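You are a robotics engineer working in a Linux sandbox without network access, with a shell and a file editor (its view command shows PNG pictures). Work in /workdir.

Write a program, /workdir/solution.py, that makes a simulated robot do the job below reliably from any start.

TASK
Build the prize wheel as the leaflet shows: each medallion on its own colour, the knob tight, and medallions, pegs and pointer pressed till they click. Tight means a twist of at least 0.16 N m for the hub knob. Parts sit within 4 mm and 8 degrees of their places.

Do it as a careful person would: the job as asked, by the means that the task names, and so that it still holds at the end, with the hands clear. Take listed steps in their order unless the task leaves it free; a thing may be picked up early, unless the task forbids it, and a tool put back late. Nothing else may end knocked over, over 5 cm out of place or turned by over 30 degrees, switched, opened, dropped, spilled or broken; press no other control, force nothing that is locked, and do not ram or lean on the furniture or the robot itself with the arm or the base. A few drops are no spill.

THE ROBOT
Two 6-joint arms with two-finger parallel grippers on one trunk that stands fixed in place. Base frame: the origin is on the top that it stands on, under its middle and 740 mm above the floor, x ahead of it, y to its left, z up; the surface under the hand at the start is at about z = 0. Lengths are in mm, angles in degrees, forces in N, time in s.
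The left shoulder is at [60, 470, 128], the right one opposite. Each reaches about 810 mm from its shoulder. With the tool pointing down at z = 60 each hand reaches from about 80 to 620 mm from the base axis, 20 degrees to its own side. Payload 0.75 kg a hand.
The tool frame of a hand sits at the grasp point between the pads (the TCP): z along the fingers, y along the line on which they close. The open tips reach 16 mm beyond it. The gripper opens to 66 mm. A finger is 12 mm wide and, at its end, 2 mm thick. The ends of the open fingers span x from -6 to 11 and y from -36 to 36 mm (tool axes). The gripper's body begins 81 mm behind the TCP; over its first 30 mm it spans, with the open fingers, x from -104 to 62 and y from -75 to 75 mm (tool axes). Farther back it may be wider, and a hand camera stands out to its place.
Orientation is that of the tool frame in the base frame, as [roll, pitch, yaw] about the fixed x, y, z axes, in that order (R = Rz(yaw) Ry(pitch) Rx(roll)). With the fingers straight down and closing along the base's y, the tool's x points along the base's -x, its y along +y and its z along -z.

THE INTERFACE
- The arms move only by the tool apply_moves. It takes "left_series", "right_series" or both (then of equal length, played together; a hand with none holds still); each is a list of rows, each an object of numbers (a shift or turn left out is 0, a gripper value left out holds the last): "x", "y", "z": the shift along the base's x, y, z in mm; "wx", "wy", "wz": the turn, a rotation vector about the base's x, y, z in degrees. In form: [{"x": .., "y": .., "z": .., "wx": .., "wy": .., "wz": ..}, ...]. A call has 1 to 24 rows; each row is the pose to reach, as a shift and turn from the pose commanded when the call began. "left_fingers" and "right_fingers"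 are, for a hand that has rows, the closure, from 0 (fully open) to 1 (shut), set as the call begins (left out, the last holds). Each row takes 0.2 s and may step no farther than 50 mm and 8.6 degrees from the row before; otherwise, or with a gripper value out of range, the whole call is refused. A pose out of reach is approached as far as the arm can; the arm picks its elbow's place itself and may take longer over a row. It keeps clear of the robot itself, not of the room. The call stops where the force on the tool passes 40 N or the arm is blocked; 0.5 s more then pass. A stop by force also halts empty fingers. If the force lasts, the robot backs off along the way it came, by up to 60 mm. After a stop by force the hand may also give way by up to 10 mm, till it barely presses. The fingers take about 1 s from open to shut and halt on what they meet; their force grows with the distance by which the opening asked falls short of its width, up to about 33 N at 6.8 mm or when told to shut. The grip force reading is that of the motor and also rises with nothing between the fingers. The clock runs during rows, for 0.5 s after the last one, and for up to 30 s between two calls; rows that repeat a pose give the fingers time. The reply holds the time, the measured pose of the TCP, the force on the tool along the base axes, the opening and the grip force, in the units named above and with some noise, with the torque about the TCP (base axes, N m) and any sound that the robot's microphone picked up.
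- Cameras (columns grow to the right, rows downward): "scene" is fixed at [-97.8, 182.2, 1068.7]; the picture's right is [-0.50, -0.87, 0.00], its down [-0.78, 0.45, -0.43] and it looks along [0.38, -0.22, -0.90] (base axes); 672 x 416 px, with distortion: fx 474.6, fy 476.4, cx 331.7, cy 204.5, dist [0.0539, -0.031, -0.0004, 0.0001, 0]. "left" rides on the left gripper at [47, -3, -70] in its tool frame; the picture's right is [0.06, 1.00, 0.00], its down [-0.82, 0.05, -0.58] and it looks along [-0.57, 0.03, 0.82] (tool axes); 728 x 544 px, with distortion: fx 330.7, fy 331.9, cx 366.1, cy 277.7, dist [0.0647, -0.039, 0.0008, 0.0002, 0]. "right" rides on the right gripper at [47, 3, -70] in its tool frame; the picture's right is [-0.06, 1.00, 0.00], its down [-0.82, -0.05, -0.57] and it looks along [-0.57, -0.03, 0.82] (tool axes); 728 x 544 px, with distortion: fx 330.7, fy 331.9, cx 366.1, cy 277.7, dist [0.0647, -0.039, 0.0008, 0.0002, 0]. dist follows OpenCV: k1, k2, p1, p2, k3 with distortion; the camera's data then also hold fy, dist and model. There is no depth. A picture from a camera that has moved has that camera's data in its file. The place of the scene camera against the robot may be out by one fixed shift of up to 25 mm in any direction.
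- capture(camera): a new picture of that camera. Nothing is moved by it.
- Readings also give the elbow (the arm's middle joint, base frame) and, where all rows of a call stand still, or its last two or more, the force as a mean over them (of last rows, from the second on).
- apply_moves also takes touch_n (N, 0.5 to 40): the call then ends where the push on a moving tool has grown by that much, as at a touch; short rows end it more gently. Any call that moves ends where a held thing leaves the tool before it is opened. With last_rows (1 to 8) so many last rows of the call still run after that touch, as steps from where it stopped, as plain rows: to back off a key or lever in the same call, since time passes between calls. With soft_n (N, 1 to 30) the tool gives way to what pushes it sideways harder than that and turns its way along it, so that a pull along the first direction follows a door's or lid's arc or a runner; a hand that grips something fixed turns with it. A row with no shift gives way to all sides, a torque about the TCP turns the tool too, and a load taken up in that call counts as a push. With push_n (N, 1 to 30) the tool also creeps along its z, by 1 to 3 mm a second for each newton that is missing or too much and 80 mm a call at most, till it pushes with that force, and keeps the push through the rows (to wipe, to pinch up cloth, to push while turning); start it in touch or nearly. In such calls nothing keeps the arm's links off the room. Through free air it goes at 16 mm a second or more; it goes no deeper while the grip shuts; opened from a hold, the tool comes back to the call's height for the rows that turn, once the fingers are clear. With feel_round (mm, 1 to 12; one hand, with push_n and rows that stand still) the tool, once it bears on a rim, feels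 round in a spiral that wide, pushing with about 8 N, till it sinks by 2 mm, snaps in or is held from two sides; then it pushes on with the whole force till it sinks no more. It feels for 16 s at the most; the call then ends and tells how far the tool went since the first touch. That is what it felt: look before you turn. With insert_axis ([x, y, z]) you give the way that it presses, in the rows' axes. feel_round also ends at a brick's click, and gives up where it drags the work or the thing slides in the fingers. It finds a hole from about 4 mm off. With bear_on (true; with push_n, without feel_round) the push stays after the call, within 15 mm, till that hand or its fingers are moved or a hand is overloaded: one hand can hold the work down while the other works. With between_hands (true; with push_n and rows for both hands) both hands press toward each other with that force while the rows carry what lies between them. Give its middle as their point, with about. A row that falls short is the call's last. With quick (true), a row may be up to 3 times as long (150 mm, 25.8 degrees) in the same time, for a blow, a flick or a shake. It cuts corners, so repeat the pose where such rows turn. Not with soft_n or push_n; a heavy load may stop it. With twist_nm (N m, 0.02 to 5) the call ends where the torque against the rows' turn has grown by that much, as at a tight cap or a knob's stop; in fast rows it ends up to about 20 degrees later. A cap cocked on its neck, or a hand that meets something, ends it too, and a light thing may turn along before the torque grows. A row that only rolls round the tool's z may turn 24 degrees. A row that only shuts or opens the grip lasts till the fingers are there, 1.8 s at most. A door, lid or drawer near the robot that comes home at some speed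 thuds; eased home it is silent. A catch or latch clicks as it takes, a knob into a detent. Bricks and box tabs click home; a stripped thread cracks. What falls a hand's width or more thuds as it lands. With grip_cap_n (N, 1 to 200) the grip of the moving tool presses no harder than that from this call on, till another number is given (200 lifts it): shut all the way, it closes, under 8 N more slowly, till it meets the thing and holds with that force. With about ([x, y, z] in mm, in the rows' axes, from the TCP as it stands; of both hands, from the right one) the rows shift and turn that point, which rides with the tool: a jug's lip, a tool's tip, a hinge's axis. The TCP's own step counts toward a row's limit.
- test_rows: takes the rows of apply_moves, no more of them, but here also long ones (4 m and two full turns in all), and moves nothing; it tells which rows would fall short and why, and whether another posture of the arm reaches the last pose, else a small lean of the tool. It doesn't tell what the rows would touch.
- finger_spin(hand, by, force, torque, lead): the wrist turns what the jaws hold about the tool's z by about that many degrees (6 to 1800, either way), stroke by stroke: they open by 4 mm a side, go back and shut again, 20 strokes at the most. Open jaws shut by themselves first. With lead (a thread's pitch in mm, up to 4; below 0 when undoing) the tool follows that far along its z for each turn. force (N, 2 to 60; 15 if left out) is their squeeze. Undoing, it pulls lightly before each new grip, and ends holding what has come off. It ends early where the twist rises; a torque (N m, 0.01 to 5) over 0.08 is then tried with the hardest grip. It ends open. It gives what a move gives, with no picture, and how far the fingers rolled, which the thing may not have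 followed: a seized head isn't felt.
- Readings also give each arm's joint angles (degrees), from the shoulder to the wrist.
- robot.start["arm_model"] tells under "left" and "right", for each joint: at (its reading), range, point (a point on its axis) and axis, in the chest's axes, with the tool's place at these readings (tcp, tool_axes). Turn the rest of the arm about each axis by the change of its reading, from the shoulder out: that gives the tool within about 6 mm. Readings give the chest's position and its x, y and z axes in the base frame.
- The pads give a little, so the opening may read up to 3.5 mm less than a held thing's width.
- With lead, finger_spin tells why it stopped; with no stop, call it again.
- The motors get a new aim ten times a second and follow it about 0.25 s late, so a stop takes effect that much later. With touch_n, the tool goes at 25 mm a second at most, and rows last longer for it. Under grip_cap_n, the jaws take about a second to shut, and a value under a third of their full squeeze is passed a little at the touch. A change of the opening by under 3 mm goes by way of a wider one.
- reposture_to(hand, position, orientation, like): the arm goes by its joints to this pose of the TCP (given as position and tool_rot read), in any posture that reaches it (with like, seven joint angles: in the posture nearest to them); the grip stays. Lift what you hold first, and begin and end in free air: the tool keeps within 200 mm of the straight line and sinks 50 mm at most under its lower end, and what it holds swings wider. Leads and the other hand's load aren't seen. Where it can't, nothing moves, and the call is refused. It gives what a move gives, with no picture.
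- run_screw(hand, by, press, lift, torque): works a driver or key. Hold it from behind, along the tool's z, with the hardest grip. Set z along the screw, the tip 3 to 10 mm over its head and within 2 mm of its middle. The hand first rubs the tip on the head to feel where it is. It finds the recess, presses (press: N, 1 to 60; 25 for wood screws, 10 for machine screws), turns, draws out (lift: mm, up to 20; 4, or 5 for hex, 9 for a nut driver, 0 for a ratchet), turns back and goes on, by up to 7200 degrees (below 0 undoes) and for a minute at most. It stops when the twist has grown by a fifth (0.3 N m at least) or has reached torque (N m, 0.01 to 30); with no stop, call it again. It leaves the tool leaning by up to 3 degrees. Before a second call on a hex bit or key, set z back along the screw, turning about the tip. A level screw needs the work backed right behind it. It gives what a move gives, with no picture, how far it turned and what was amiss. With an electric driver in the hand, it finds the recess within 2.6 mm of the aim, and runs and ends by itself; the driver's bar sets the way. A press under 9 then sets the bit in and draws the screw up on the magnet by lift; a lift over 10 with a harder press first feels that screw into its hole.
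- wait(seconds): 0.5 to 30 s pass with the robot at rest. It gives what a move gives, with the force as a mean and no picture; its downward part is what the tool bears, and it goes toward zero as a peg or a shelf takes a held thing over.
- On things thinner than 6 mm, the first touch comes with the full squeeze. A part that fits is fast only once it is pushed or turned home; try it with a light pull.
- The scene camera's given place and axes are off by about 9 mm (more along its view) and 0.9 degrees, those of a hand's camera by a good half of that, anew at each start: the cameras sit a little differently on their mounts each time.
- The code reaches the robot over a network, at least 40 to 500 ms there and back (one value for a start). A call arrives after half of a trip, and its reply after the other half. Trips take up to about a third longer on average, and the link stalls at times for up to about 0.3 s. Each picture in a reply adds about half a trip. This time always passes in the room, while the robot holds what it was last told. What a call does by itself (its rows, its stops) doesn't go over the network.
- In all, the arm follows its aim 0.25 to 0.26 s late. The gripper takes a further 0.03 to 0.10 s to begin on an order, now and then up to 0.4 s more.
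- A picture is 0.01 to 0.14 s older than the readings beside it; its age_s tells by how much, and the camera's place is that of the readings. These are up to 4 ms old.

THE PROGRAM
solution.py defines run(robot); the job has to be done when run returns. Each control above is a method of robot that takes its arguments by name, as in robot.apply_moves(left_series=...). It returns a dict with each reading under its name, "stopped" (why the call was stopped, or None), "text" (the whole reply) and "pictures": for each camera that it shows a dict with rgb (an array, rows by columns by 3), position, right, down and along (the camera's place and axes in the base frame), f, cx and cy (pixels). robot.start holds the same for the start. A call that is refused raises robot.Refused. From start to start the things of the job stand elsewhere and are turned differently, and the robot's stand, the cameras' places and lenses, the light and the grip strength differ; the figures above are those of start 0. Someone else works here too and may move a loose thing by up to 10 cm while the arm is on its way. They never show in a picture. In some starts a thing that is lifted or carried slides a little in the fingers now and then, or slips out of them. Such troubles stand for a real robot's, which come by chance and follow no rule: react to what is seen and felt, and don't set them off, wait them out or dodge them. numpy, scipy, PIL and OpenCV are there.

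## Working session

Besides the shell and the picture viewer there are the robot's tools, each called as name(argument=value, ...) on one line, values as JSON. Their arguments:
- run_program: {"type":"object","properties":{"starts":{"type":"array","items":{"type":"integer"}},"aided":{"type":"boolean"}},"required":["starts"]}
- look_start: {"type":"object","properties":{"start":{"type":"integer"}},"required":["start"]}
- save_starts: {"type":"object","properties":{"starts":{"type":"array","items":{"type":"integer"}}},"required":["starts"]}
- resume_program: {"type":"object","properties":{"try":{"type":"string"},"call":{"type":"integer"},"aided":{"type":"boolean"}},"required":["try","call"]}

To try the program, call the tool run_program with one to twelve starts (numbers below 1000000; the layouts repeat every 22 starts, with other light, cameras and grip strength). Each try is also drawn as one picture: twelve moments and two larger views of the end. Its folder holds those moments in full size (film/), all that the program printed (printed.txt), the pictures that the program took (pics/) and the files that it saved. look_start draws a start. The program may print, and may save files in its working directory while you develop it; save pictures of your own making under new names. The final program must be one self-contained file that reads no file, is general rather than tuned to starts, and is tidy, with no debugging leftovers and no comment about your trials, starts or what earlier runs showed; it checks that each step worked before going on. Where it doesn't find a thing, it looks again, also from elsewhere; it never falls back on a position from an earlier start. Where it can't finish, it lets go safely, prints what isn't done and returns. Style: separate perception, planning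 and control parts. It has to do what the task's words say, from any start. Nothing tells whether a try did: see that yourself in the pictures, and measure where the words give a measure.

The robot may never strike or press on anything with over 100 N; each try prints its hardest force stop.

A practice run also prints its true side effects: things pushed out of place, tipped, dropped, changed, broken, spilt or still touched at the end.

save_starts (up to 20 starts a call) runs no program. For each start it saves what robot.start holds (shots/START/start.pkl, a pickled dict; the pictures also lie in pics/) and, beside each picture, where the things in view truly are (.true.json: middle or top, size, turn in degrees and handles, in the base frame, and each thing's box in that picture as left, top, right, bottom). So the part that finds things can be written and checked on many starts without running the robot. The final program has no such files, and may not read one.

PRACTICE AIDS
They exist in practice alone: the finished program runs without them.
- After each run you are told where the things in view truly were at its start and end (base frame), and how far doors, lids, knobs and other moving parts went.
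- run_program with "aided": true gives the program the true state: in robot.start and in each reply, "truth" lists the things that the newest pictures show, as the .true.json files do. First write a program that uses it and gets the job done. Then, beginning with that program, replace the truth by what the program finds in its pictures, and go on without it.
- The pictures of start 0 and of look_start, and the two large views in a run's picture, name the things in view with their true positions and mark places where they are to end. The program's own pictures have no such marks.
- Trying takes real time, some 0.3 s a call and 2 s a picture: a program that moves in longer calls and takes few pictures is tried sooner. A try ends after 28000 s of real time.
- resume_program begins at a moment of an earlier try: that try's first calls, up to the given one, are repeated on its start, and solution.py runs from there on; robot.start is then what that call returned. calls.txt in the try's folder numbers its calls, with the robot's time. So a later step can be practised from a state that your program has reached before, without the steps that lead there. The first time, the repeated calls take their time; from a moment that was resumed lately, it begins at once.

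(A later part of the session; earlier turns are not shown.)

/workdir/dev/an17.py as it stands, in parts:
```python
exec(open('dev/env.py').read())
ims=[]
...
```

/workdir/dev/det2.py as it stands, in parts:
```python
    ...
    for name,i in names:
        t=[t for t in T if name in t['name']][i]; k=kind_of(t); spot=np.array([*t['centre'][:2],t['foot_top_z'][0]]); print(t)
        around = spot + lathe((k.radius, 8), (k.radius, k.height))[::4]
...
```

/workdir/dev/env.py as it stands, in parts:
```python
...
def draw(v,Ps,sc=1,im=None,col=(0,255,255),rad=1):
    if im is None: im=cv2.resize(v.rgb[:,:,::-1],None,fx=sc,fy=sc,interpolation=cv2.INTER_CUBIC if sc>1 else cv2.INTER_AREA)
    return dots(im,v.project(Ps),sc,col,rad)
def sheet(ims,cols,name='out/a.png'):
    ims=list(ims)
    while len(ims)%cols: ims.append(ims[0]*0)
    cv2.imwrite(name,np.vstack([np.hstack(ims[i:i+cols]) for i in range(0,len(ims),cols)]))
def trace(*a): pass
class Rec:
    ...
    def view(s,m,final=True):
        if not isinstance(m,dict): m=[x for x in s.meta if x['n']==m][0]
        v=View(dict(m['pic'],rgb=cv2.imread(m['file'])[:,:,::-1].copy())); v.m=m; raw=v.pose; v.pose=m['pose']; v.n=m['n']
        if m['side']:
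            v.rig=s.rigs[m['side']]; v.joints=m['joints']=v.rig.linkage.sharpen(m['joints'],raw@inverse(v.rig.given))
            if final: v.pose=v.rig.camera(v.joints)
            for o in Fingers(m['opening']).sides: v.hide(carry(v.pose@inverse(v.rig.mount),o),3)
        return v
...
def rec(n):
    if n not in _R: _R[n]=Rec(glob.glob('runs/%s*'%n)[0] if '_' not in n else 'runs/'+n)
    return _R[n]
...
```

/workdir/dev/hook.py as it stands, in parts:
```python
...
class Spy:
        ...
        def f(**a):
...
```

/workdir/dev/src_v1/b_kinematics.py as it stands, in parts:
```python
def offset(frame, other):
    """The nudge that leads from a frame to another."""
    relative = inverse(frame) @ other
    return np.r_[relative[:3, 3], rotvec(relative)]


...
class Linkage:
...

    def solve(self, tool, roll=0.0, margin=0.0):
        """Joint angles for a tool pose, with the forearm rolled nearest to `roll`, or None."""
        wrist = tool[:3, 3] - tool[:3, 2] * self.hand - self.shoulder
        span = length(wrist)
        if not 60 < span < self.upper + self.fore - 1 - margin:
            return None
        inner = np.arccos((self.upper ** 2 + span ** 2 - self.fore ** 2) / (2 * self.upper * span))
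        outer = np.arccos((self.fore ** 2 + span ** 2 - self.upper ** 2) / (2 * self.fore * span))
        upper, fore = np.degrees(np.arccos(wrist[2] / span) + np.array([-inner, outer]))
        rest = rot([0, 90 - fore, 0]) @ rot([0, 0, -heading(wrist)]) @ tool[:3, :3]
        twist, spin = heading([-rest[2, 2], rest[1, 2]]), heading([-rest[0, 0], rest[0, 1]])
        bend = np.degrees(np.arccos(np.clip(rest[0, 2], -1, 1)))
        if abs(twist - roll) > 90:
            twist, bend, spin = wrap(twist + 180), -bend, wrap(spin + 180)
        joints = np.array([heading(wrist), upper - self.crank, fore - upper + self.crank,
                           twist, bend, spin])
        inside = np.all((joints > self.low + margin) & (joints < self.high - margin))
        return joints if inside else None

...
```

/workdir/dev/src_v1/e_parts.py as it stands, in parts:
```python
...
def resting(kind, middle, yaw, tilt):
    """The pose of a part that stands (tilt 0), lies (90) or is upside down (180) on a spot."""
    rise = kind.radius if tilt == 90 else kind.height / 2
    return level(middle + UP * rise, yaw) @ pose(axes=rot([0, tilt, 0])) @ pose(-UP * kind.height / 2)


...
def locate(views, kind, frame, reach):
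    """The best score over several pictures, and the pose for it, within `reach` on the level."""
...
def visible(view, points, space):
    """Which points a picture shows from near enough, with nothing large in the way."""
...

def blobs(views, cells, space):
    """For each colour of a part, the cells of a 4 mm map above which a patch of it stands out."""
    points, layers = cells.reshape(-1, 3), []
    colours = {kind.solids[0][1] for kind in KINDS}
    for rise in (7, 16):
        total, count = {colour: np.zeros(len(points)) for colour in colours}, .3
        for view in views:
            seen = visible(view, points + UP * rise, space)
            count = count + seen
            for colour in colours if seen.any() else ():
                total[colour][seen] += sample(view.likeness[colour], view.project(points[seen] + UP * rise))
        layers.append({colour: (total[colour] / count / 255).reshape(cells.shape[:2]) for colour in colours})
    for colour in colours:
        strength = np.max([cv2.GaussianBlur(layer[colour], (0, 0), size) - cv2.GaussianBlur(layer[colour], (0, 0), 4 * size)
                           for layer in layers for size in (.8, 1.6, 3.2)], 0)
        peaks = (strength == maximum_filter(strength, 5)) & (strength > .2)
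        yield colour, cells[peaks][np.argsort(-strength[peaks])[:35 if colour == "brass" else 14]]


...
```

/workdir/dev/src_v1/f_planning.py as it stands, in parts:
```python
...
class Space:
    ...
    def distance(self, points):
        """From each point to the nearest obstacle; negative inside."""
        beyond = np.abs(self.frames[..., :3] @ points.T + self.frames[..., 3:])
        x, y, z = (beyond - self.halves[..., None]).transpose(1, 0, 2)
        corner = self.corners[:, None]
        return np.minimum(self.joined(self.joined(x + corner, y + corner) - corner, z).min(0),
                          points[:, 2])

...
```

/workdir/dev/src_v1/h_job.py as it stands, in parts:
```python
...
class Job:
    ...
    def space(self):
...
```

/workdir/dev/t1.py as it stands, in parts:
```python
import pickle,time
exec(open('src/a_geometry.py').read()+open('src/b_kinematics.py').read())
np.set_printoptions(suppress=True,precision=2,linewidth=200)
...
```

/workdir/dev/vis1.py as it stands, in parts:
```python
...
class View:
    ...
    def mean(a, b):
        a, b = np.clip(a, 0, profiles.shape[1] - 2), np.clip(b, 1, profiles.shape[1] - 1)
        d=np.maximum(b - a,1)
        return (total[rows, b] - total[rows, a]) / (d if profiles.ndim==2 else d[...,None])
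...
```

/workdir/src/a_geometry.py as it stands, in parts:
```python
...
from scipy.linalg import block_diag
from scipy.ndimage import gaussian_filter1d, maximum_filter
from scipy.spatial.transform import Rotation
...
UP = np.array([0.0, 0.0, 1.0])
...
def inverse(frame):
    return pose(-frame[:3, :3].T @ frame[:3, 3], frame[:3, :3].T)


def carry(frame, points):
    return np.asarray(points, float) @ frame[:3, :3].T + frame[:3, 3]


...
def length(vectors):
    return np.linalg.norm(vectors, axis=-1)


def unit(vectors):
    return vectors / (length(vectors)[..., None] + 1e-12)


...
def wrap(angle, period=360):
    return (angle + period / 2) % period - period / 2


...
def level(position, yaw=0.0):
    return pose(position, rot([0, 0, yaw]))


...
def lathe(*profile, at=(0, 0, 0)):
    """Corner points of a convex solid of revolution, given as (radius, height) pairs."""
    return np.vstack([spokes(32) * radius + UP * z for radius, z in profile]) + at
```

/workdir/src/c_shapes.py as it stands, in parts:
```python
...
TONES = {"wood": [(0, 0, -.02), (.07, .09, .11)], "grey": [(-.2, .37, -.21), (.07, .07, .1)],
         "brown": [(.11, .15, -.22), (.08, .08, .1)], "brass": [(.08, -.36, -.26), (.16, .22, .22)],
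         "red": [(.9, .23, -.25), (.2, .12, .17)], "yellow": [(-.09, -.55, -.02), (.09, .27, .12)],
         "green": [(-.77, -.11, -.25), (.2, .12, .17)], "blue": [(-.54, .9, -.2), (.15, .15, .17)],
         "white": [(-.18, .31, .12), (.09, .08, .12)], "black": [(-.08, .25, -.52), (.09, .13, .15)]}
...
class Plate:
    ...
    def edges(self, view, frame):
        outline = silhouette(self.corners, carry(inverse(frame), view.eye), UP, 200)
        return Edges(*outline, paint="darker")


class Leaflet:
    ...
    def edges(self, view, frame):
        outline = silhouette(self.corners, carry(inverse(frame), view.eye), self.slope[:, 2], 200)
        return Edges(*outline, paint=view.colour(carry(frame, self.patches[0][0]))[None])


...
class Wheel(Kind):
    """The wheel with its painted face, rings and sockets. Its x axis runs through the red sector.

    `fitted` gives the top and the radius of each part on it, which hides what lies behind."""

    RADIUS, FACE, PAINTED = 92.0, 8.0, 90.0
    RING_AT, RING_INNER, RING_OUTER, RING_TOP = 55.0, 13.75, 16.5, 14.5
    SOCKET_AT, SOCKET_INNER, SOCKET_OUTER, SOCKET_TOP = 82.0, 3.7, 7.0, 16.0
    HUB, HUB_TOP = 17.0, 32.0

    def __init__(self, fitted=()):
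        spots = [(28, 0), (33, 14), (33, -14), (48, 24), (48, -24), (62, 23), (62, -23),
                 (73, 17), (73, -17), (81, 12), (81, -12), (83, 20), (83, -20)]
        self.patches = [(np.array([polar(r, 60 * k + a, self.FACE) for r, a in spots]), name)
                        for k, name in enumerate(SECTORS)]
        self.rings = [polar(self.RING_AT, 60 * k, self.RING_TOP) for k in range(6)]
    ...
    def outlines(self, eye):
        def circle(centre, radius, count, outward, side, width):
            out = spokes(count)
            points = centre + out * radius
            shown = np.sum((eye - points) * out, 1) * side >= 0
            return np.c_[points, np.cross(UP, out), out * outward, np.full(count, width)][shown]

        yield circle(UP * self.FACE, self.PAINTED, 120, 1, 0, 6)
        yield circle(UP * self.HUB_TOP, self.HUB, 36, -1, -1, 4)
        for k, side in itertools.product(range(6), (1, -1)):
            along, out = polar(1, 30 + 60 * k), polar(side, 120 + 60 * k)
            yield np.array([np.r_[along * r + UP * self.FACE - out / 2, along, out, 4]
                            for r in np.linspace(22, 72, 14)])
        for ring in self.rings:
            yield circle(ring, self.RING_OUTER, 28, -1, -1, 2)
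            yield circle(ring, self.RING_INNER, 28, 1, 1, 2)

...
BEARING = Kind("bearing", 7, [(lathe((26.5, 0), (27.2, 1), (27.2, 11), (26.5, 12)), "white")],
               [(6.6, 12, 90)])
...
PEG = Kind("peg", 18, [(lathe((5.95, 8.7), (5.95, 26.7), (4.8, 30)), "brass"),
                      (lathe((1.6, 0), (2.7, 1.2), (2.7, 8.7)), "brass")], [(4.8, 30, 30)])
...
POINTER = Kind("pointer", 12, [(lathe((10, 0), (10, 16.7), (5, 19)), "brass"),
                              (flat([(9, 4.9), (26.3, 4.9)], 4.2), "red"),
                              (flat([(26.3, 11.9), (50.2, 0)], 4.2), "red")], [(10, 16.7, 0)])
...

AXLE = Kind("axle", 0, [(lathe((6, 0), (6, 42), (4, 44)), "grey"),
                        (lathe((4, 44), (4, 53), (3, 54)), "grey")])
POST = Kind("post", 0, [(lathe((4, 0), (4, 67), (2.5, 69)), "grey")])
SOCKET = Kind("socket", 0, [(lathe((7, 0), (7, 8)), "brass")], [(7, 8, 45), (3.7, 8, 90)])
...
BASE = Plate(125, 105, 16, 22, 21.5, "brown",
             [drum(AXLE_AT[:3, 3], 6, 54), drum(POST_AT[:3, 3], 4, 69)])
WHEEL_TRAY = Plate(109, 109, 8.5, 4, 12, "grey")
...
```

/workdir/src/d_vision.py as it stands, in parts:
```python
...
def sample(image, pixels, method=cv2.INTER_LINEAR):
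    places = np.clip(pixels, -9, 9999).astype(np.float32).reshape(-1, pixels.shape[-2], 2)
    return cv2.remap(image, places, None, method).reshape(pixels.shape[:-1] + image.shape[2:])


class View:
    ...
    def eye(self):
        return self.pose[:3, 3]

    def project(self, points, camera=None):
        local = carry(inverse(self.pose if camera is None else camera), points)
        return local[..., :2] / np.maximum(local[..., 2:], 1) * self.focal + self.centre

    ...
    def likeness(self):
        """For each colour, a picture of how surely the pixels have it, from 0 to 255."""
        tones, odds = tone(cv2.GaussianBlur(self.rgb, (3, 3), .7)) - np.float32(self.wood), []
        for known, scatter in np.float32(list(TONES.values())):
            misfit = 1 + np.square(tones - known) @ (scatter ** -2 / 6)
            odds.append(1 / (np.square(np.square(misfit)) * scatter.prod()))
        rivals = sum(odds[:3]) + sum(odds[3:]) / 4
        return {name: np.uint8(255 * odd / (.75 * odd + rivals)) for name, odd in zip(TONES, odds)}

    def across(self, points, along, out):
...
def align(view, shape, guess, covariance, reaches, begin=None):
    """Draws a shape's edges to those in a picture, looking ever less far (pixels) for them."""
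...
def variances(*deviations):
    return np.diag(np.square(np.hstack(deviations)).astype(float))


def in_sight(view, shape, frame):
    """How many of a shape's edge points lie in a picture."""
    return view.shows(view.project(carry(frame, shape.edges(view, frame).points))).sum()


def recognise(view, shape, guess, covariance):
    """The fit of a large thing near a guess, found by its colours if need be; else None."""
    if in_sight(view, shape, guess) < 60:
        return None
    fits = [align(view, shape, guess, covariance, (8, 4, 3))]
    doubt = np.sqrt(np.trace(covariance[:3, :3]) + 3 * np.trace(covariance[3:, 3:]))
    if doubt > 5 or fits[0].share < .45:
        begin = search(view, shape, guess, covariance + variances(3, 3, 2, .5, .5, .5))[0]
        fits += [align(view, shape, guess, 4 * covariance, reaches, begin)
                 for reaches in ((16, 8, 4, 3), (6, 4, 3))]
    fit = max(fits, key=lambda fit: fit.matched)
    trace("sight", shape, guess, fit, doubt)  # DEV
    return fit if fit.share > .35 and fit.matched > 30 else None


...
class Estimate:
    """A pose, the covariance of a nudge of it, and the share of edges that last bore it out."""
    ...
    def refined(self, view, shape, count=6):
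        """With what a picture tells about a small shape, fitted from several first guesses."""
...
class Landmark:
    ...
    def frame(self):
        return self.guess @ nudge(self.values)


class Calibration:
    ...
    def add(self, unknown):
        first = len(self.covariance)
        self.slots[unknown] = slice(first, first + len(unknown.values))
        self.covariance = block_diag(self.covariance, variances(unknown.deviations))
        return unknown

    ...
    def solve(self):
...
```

View /workdir/out/a.png

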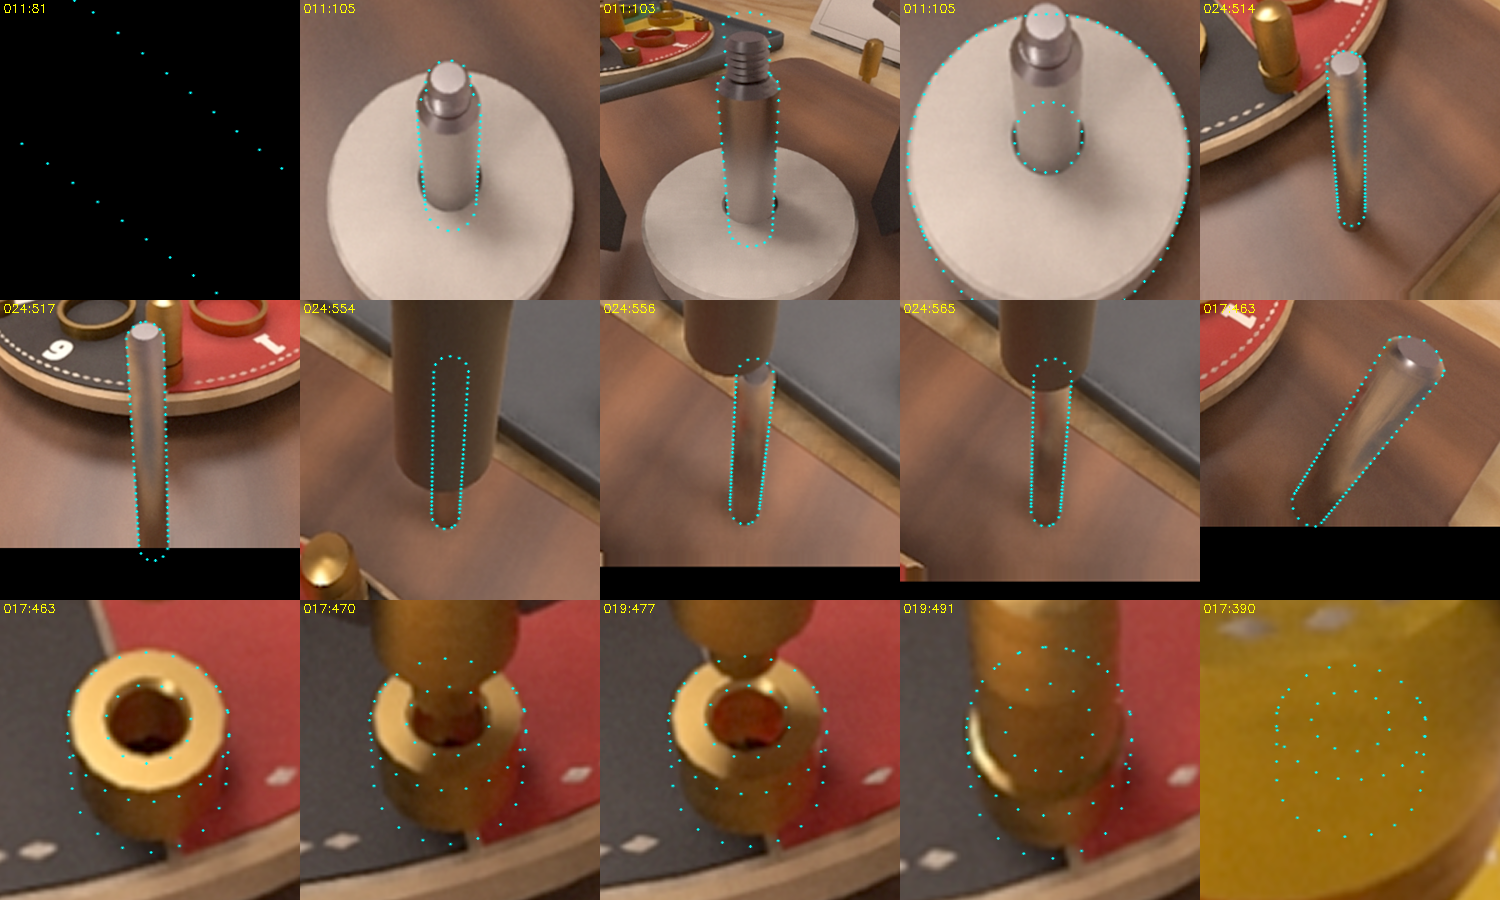

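```bash
cd /workdir; cat > dev/an18.py <<'E'
exec(open('dev/env.py').read())
def tr(v,name): return [t for t in v.m['truth'] if name in t['name']][0]
R={'peg':set(),'med':set()}
for d in ['019','020','021','022','023','024','027']:
    for m in rec(d).meta:
        w=[t for t in m['truth'] if 'prize' in t['name']]
        if w:
            for t in m['truth']:
                for k in R:
                    if k in t['name'] and 40<t['foot_top_z'][0]<45: R[k].add((round(length(np.subtract(t['centre'],w[0]['centre'])[:2]),2),t['foot_top_z'][0]))
print({k:(len(v),np.mean(list(v),0)) for k,v in R.items()})
V=[]
for sp in '017:463 019:477 019:491 017:390 017:441 011:111 011:115 011:124 012:145 012:147 015:367 024:514 024:517 024:520 024:523 024:526 024:529'.split():
    d,n=sp.split(':'); v=rec(d).view(int(n))
    try: t=tr(v,'prize')
    except: continue
    V.append((sp,v,Estimate(level([*t['centre'][:2],t['centre'][2]-16],t['yaw']),variances(2.5,2.5,1.5,.7,.7,3))))
def score(show=False):
    tot=0; out=[]
    for sp,v,e in V:
        W=Wheel([(UP*49,17)] if sp>'013' else []); f=align(v,W,e.frame,e.covariance,(8,4,3,2)); tot+=f.matched; out.append((sp,v,W,f))
        if show: print(sp,'%.2f'%f.share,offset(e.frame,f.frame))
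    return out if show else tot
for p in 'PAINTED RING_AT RING_INNER RING_OUTER RING_TOP HUB HUB_TOP'.split():
    x=getattr(Wheel,p); r=[]
    for d in (-1.5,-1,-.5,0,.5,1,1.5): setattr(Wheel,p,x+d); r.append(score())
    setattr(Wheel,p,x); print(p,x,np.round(r))
O=score(True)
sheet([draw(v,carry(f.frame,W.edges(v,f.frame).points),1.4,rad=.9)[:560][::-1,::-1] for sp,v,W,f in [O[0],O[9]]],1)
E
python3 dev/an18.py
```

```text
{'peg': (11, array([103.83,  42.64])), 'med': (12, array([54.96, 41.92]))}
PAINTED 90.0 [1382. 1388. 1439. 1493. 1524. 1514. 1473.]
RING_AT 55.0 [1300. 1424. 1491. 1493. 1430. 1344. 1291.]
RING_INNER 13.75 [1350. 1366. 1404. 1493. 1519. 1412. 1322.]
RING_OUTER 16.5 [1243. 1332. 1478. 1493. 1381. 1303. 1260.]
RING_TOP 14.5 [1500. 1547. 1540. 1493. 1400. 1324. 1265.]
HUB 17.0 [1496. 1508. 1500. 1493. 1488. 1480. 1481.]
HUB_TOP 32.0 [1515. 1507. 1497. 1493. 1491. 1486. 1483.]
017:463 0.41 [ 1.   -0.39  0.54 -0.32  0.54  0.  ]
019:477 0.39 [ 0.88 -0.32  0.59 -0.31  0.56  0.02]
019:491 0.43 [ 0.98 -0.97  0.85 -0.12  0.52 -0.38]
017:390 0.35 [ 0.29 -1.27  0.56 -0.15  0.62  0.2 ]
017:441 0.39 [ 1.   -0.83  0.77 -0.1   0.49  0.28]
011:111 0.43 [ 1.26  1.06  1.71 -0.14 -0.05 -0.09]
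011:115 0.32 [ 1.35  1.02  2.12 -0.29  0.09 -0.14]
011:124 0.37 [-0.71 -1.3   1.92 -0.06  0.15 -0.33]
012:145 0.38 [-0.18 -1.42  1.65 -0.07  0.26 -0.68]
012:147 0.50 [-0.12 -1.82  1.08  0.06  0.08 -0.71]
015:367 0.47 [-0.42 -2.53  1.45 -0.09  0.05 -0.03]
024:514 0.41 [ 0.34 -0.48  1.12 -0.    0.38 -0.79]
024:517 0.31 [ 0.65  0.15  1.36  0.13  0.26 -0.89]
024:520 0.43 [-0.46 -1.28  0.91  0.54  0.14 -0.64]
024:523 0.00 [0. 0. 0. 0. 0. 0.]
024:526 0.00 [0. 0. 0. 0. 0. 0.]
024:529 0.10 [-0.55 -0.7   1.75 -0.09 -0.16 -1.3 ]
```

View /workdir/out/a.png

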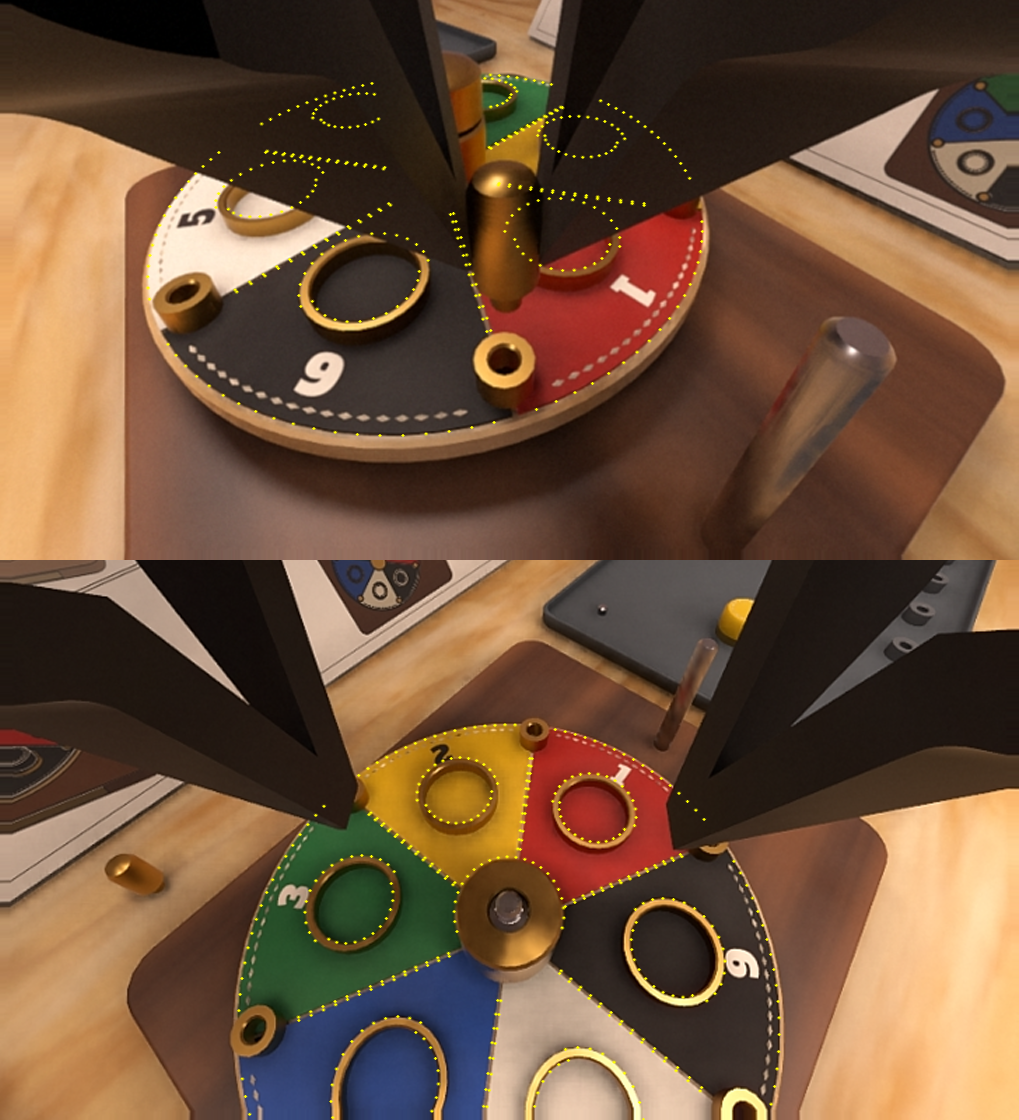

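```bash
cd /workdir; python3 - <<'E'
s=open('dev/an18.py').read()
exec(s[:s.index("for p in 'PAINTED")])
print(sorted(R['peg']))
Wheel.PAINTED=91; Wheel.RING_TOP=14
for st in (.5,.25,.25):
  for p in 'PAINTED RING_TOP RING_INNER RING_OUTER HUB HUB_TOP'.split():
    x=getattr(Wheel,p); r=[]
    for d in (-st,0,st): setattr(Wheel,p,x+d); r.append(score())
    setattr(Wheel,p,x+(np.argmax(r)-1)*st)
  print({p:float(getattr(Wheel,p)) for p in 'PAINTED RING_TOP RING_INNER RING_OUTER HUB HUB_TOP'.split()},max(r))
O=score(True); A=np.zeros((3,3)); b=np.zeros(3)
for sp,v,W,f in O:
    for k in range(6):
        fr=f.frame@level(W.sockets[k]-8*UP,60*k+30)
        if f.share>.3 and in_sight(v,SOCKET,fr)>90:
            e=Estimate(fr,variances(1,1,1,.1,.1,.1)).refined(v,SOCKET)
            if e.share>.55:
                ray=unit(carry(inverse(fr),v.eye)); P=np.eye(3)-np.outer(ray,ray); A+=P; b+=P@offset(fr,e.frame)[:3]
print(np.trace(A)/2,np.linalg.solve(A,b))
E
```

```text
{'peg': (11, array([103.83,  42.64])), 'med': (12, array([54.96, 41.92]))}
[(np.float64(80.32), 43.0), (np.float64(80.65), 41.0), (np.float64(81.02), 43.0), (np.float64(81.04), 43.0), (np.float64(81.06), 43.0), (np.float64(81.34), 43.0), (np.float64(81.61), 43.0), (np.float64(81.74), 43.0), (np.float64(82.02), 43.0), (np.float64(82.46), 43.0), (np.float64(328.82), 41.0)]
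{'PAINTED': 90.5, 'RING_TOP': 14.0, 'RING_INNER': 13.75, 'RING_OUTER': 16.5, 'HUB': 16.5, 'HUB_TOP': 31.5} 1547.3310694320685
{'PAINTED': 90.25, 'RING_TOP': 13.75, 'RING_INNER': 14.0, 'RING_OUTER': 16.5, 'HUB': 16.25, 'HUB_TOP': 31.25} 1565.4111700994595
{'PAINTED': 90.0, 'RING_TOP': 14.0, 'RING_INNER': 14.0, 'RING_OUTER': 16.5, 'HUB': 16.5, 'HUB_TOP': 31.0} 1570.1314366361232
017:463 0.42 [ 1.21 -0.39  0.99 -0.23  0.34 -0.18]
019:477 0.41 [ 1.06 -0.31  0.89 -0.25  0.42 -0.22]
019:491 0.45 [ 1.15 -0.98  1.22 -0.14  0.31 -0.5 ]
017:390 0.35 [ 0.35 -1.44  1.21 -0.14  0.38  0.08]
017:441 0.40 [ 0.98 -0.9   1.15 -0.    0.36  0.2 ]
011:111 0.46 [ 1.28  1.02  1.94 -0.06 -0.   -0.08]
011:115 0.38 [ 1.33  0.98  2.4  -0.06  0.04 -0.1 ]
011:124 0.43 [-0.84 -1.5   2.45 -0.28  0.02 -0.4 ]
012:145 0.43 [-0.22 -1.45  1.85  0.01  0.23 -0.66]
012:147 0.50 [-0.12 -1.82  1.35 -0.    0.13 -0.72]
015:367 0.49 [-0.44 -2.54  1.71 -0.08  0.09 -0.02]
024:514 0.41 [ 0.5  -0.52  1.45 -0.01  0.26 -0.95]
024:517 0.31 [ 0.86 -0.02  1.68  0.05  0.09 -0.84]
024:520 0.45 [-0.43 -1.33  1.26  0.33  0.03 -0.78]
024:523 0.00 [0. 0. 0. 0. 0. 0.]
024:526 0.00 [0. 0. 0. 0. 0. 0.]
024:529 0.07 [-0.25 -0.22  1.04  0.03 -0.41 -0.42]
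21.000000000000128 [-0.04 -0.03  0.24]
```

```bash
cd /workdir; python3 - <<'E'
s=open('src/c_shapes.py').read()
s=s.replace('92.0, 8.0, 90.0','92.0, 8.8, 90.0').replace('55.0, 13.75, 16.5, 14.5','55.0, 14.0, 16.5, 14.8').replace('82.0, 3.7, 7.0, 16.0','82.0, 3.7, 7.0, 17.0')
s=s.replace('circle(UP * self.HUB_TOP, self.HUB, 36','circle(UP * self.HUB_TOP, self.HUB - .5, 36')
s=s.replace('(6, 42), (4, 44))','(6, 41), (4, 43))').replace('(4, 44), (4, 53), (3, 54)','(4, 43), (4, 51), (3, 52)').replace('6, 54), drum','6, 52), drum')
s=s.replace('SOCKET_AT, SOCKET_INNER, SOCKET_OUTER, SOCKET_TOP = 82.0, 3.7, 7.0','SOCKET_AT, SOCKET_OUTER, SOCKET_TOP = 82.0, 7.0')
open('src/c_shapes.py','w').write(s)
s=open('src/d_vision.py').read()
s=s.replace('fit.share > .35 and','fit.share > .3 and').replace('fits[0].share < .45','fits[0].share < .4')
s=s.replace('''        return {name: np.uint8(255 * odd / (.75 * odd + rivals)) for name, odd in zip(TONES, odds)}''','''        return {name: np.uint8(255 * odd / (.75 * odd + rivals))
                for name, odd in list(zip(TONES, odds))[3:]}''')
open('src/d_vision.py','w').write(s)
s=open('src/b_kinematics.py').read()
s=s.replace('''    def solve(self, tool, roll=0.0, margin=0.0):
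        """Joint angles for a tool pose, with the forearm rolled nearest to `roll`, or None."""''','''    def solve(self, tool, margin=0.0):
        """Joint angles for a tool pose, so far inside their ranges, or None."""''').replace('''        if abs(twist - roll) > 90:
            twist, bend, spin = wrap(twist + 180), -bend, wrap(spin + 180)
''','')
open('src/b_kinematics.py','w').write(s)
E
rm src/f_planning.py src/g_control.py src/h_job.py
python3 - <<'E'
s=open('/workdir/src/e_parts.py').read()
s=s[:s.index('def blobs(')]+'''def identify(views, kind, spot, reach=7.5):
    """The best score and pose for a part near a spot on the floor, however it rests there."""
    found = []
    for tilts, weight in (((0,), 1), ((90, 180), .9)):
        for tilt in tilts:
            for yaw in range(0, 360, 15 if tilt == 90 or kind is POINTER else 360):
                score, frame = locate(views, kind, resting(kind, spot, yaw, tilt), reach)
                found.append((score * weight, frame))
        best = max(found, key=lambda option: option[0])
        if not .15 < best[0] < .7 or kind in (POINTER, BEARING):
            break
    return best


def blobs(views, kind, cells, seen):
    """The cells of a 4 mm map above which a patch of a part's colour stands out, best first."""
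    points, strength = cells.reshape(-1, 3), 0
    for rise in (min(kind.radius, .6 * kind.height), .7 * kind.height):
        total = np.zeros(len(points))
        for view, shown in zip(views, seen):
            pixels = view.project(points[shown] + UP * rise)
            total[shown] += sample(view.likeness[kind.solids[0][1]], pixels)
        layer = (total / (np.sum(seen, 0) + .3) / 255).reshape(cells.shape[:2])
        for size in (.8, 1.6, 3.2):
            strength = np.maximum(strength, gaussian_filter(layer, size) - gaussian_filter(layer, 4 * size))
    peaks = (strength == maximum_filter(strength, 5)) & (strength > .2)
    return cells[peaks][np.argsort(-strength[peaks])]


@dataclass(eq=False)
class Thing:
    """Something on the table, with the score of its detection."""
    shape: object
    frame: np.ndarray
    score: float = 1.0

    @property
    def middle(self):
        return carry(self.frame, UP * self.shape.height / 2)


def detect(views, kinds, cells, space):
    """Whatever looks like one of the parts on a map of the floor."""
    seen = [visible(view, cells.reshape(-1, 3) + 9 * UP, space) for view in views]
    for kind in kinds:
        for spot in blobs(views, kind, cells, seen)[:30 if kind is PEG else 14]:
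            around = spot + lathe((kind.radius, 8), (kind.radius, kind.height))[::4]
            useful = sorted((view for view in views if visible(view, around, space).mean() > .8),
                            key=lambda view: length(view.eye - spot))[:4]
            if useful:
                score, frame = identify(useful, kind, spot)
                if score > .33 and space.distance(carry(frame, kind.corners) + 3 * UP).min() > -3:
                    yield Thing(kind, frame, score)


def distinct(things):
    """The things, best first, without those that overlap a better one."""
    kept = []
    for thing in sorted(things, key=lambda thing: -thing.score):
        if all(length((thing.middle - other.middle)[:2]) > .9 * (thing.shape.radius + other.shape.radius)
               for other in kept):
            kept.append(thing)
    return kept
'''
open('/workdir/src/e_parts.py','w').write(s)
s=open('/workdir/src/a_geometry.py').read().replace('gaussian_filter1d','gaussian_filter')
open('/workdir/src/a_geometry.py','w').write(s)
s=open('/workdir/src/d_vision.py').read()
s=s.replace('''    places = np.clip(pixels, -9, 9999).astype(np.float32).reshape(-1, pixels.shape[-2], 2)
    return''','''    if not pixels.size:
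        return np.zeros(pixels.shape[:-1] + image.shape[2:], image.dtype)
    places = np.clip(pixels, -9, 9999).astype(np.float32).reshape(-1, pixels.shape[-2], 2)
    return''')
open('/workdir/src/d_vision.py','w').write(s)
E
cat runs/006_start9/log.txt | grep -c . ; grep -o 't [0-9.]* \[' runs/006_start9/log.txt | tail -1; cat runs/006_start9/printed.txt | head -5; cat dev/x1.py
```

```text
223
t 146.5 [
True 2
calls 91 real 154 robot 139
def main(job):
    print(os.path.exists('/workdir/dev/x1.py'),os.cpu_count())
    job.overview()
    job.calibrate(job.left,['wheel','base']); job.park(job.left)
    job.calibrate(job.right,['tray','base']); log('SURVEY'); job.survey()
    for a in job.arms: log(a.rig.values.reshape(3,6))
    for k,m in job.marks.items(): log(k,m.frame[:3,3],heading(m.frame[:,0]))
```

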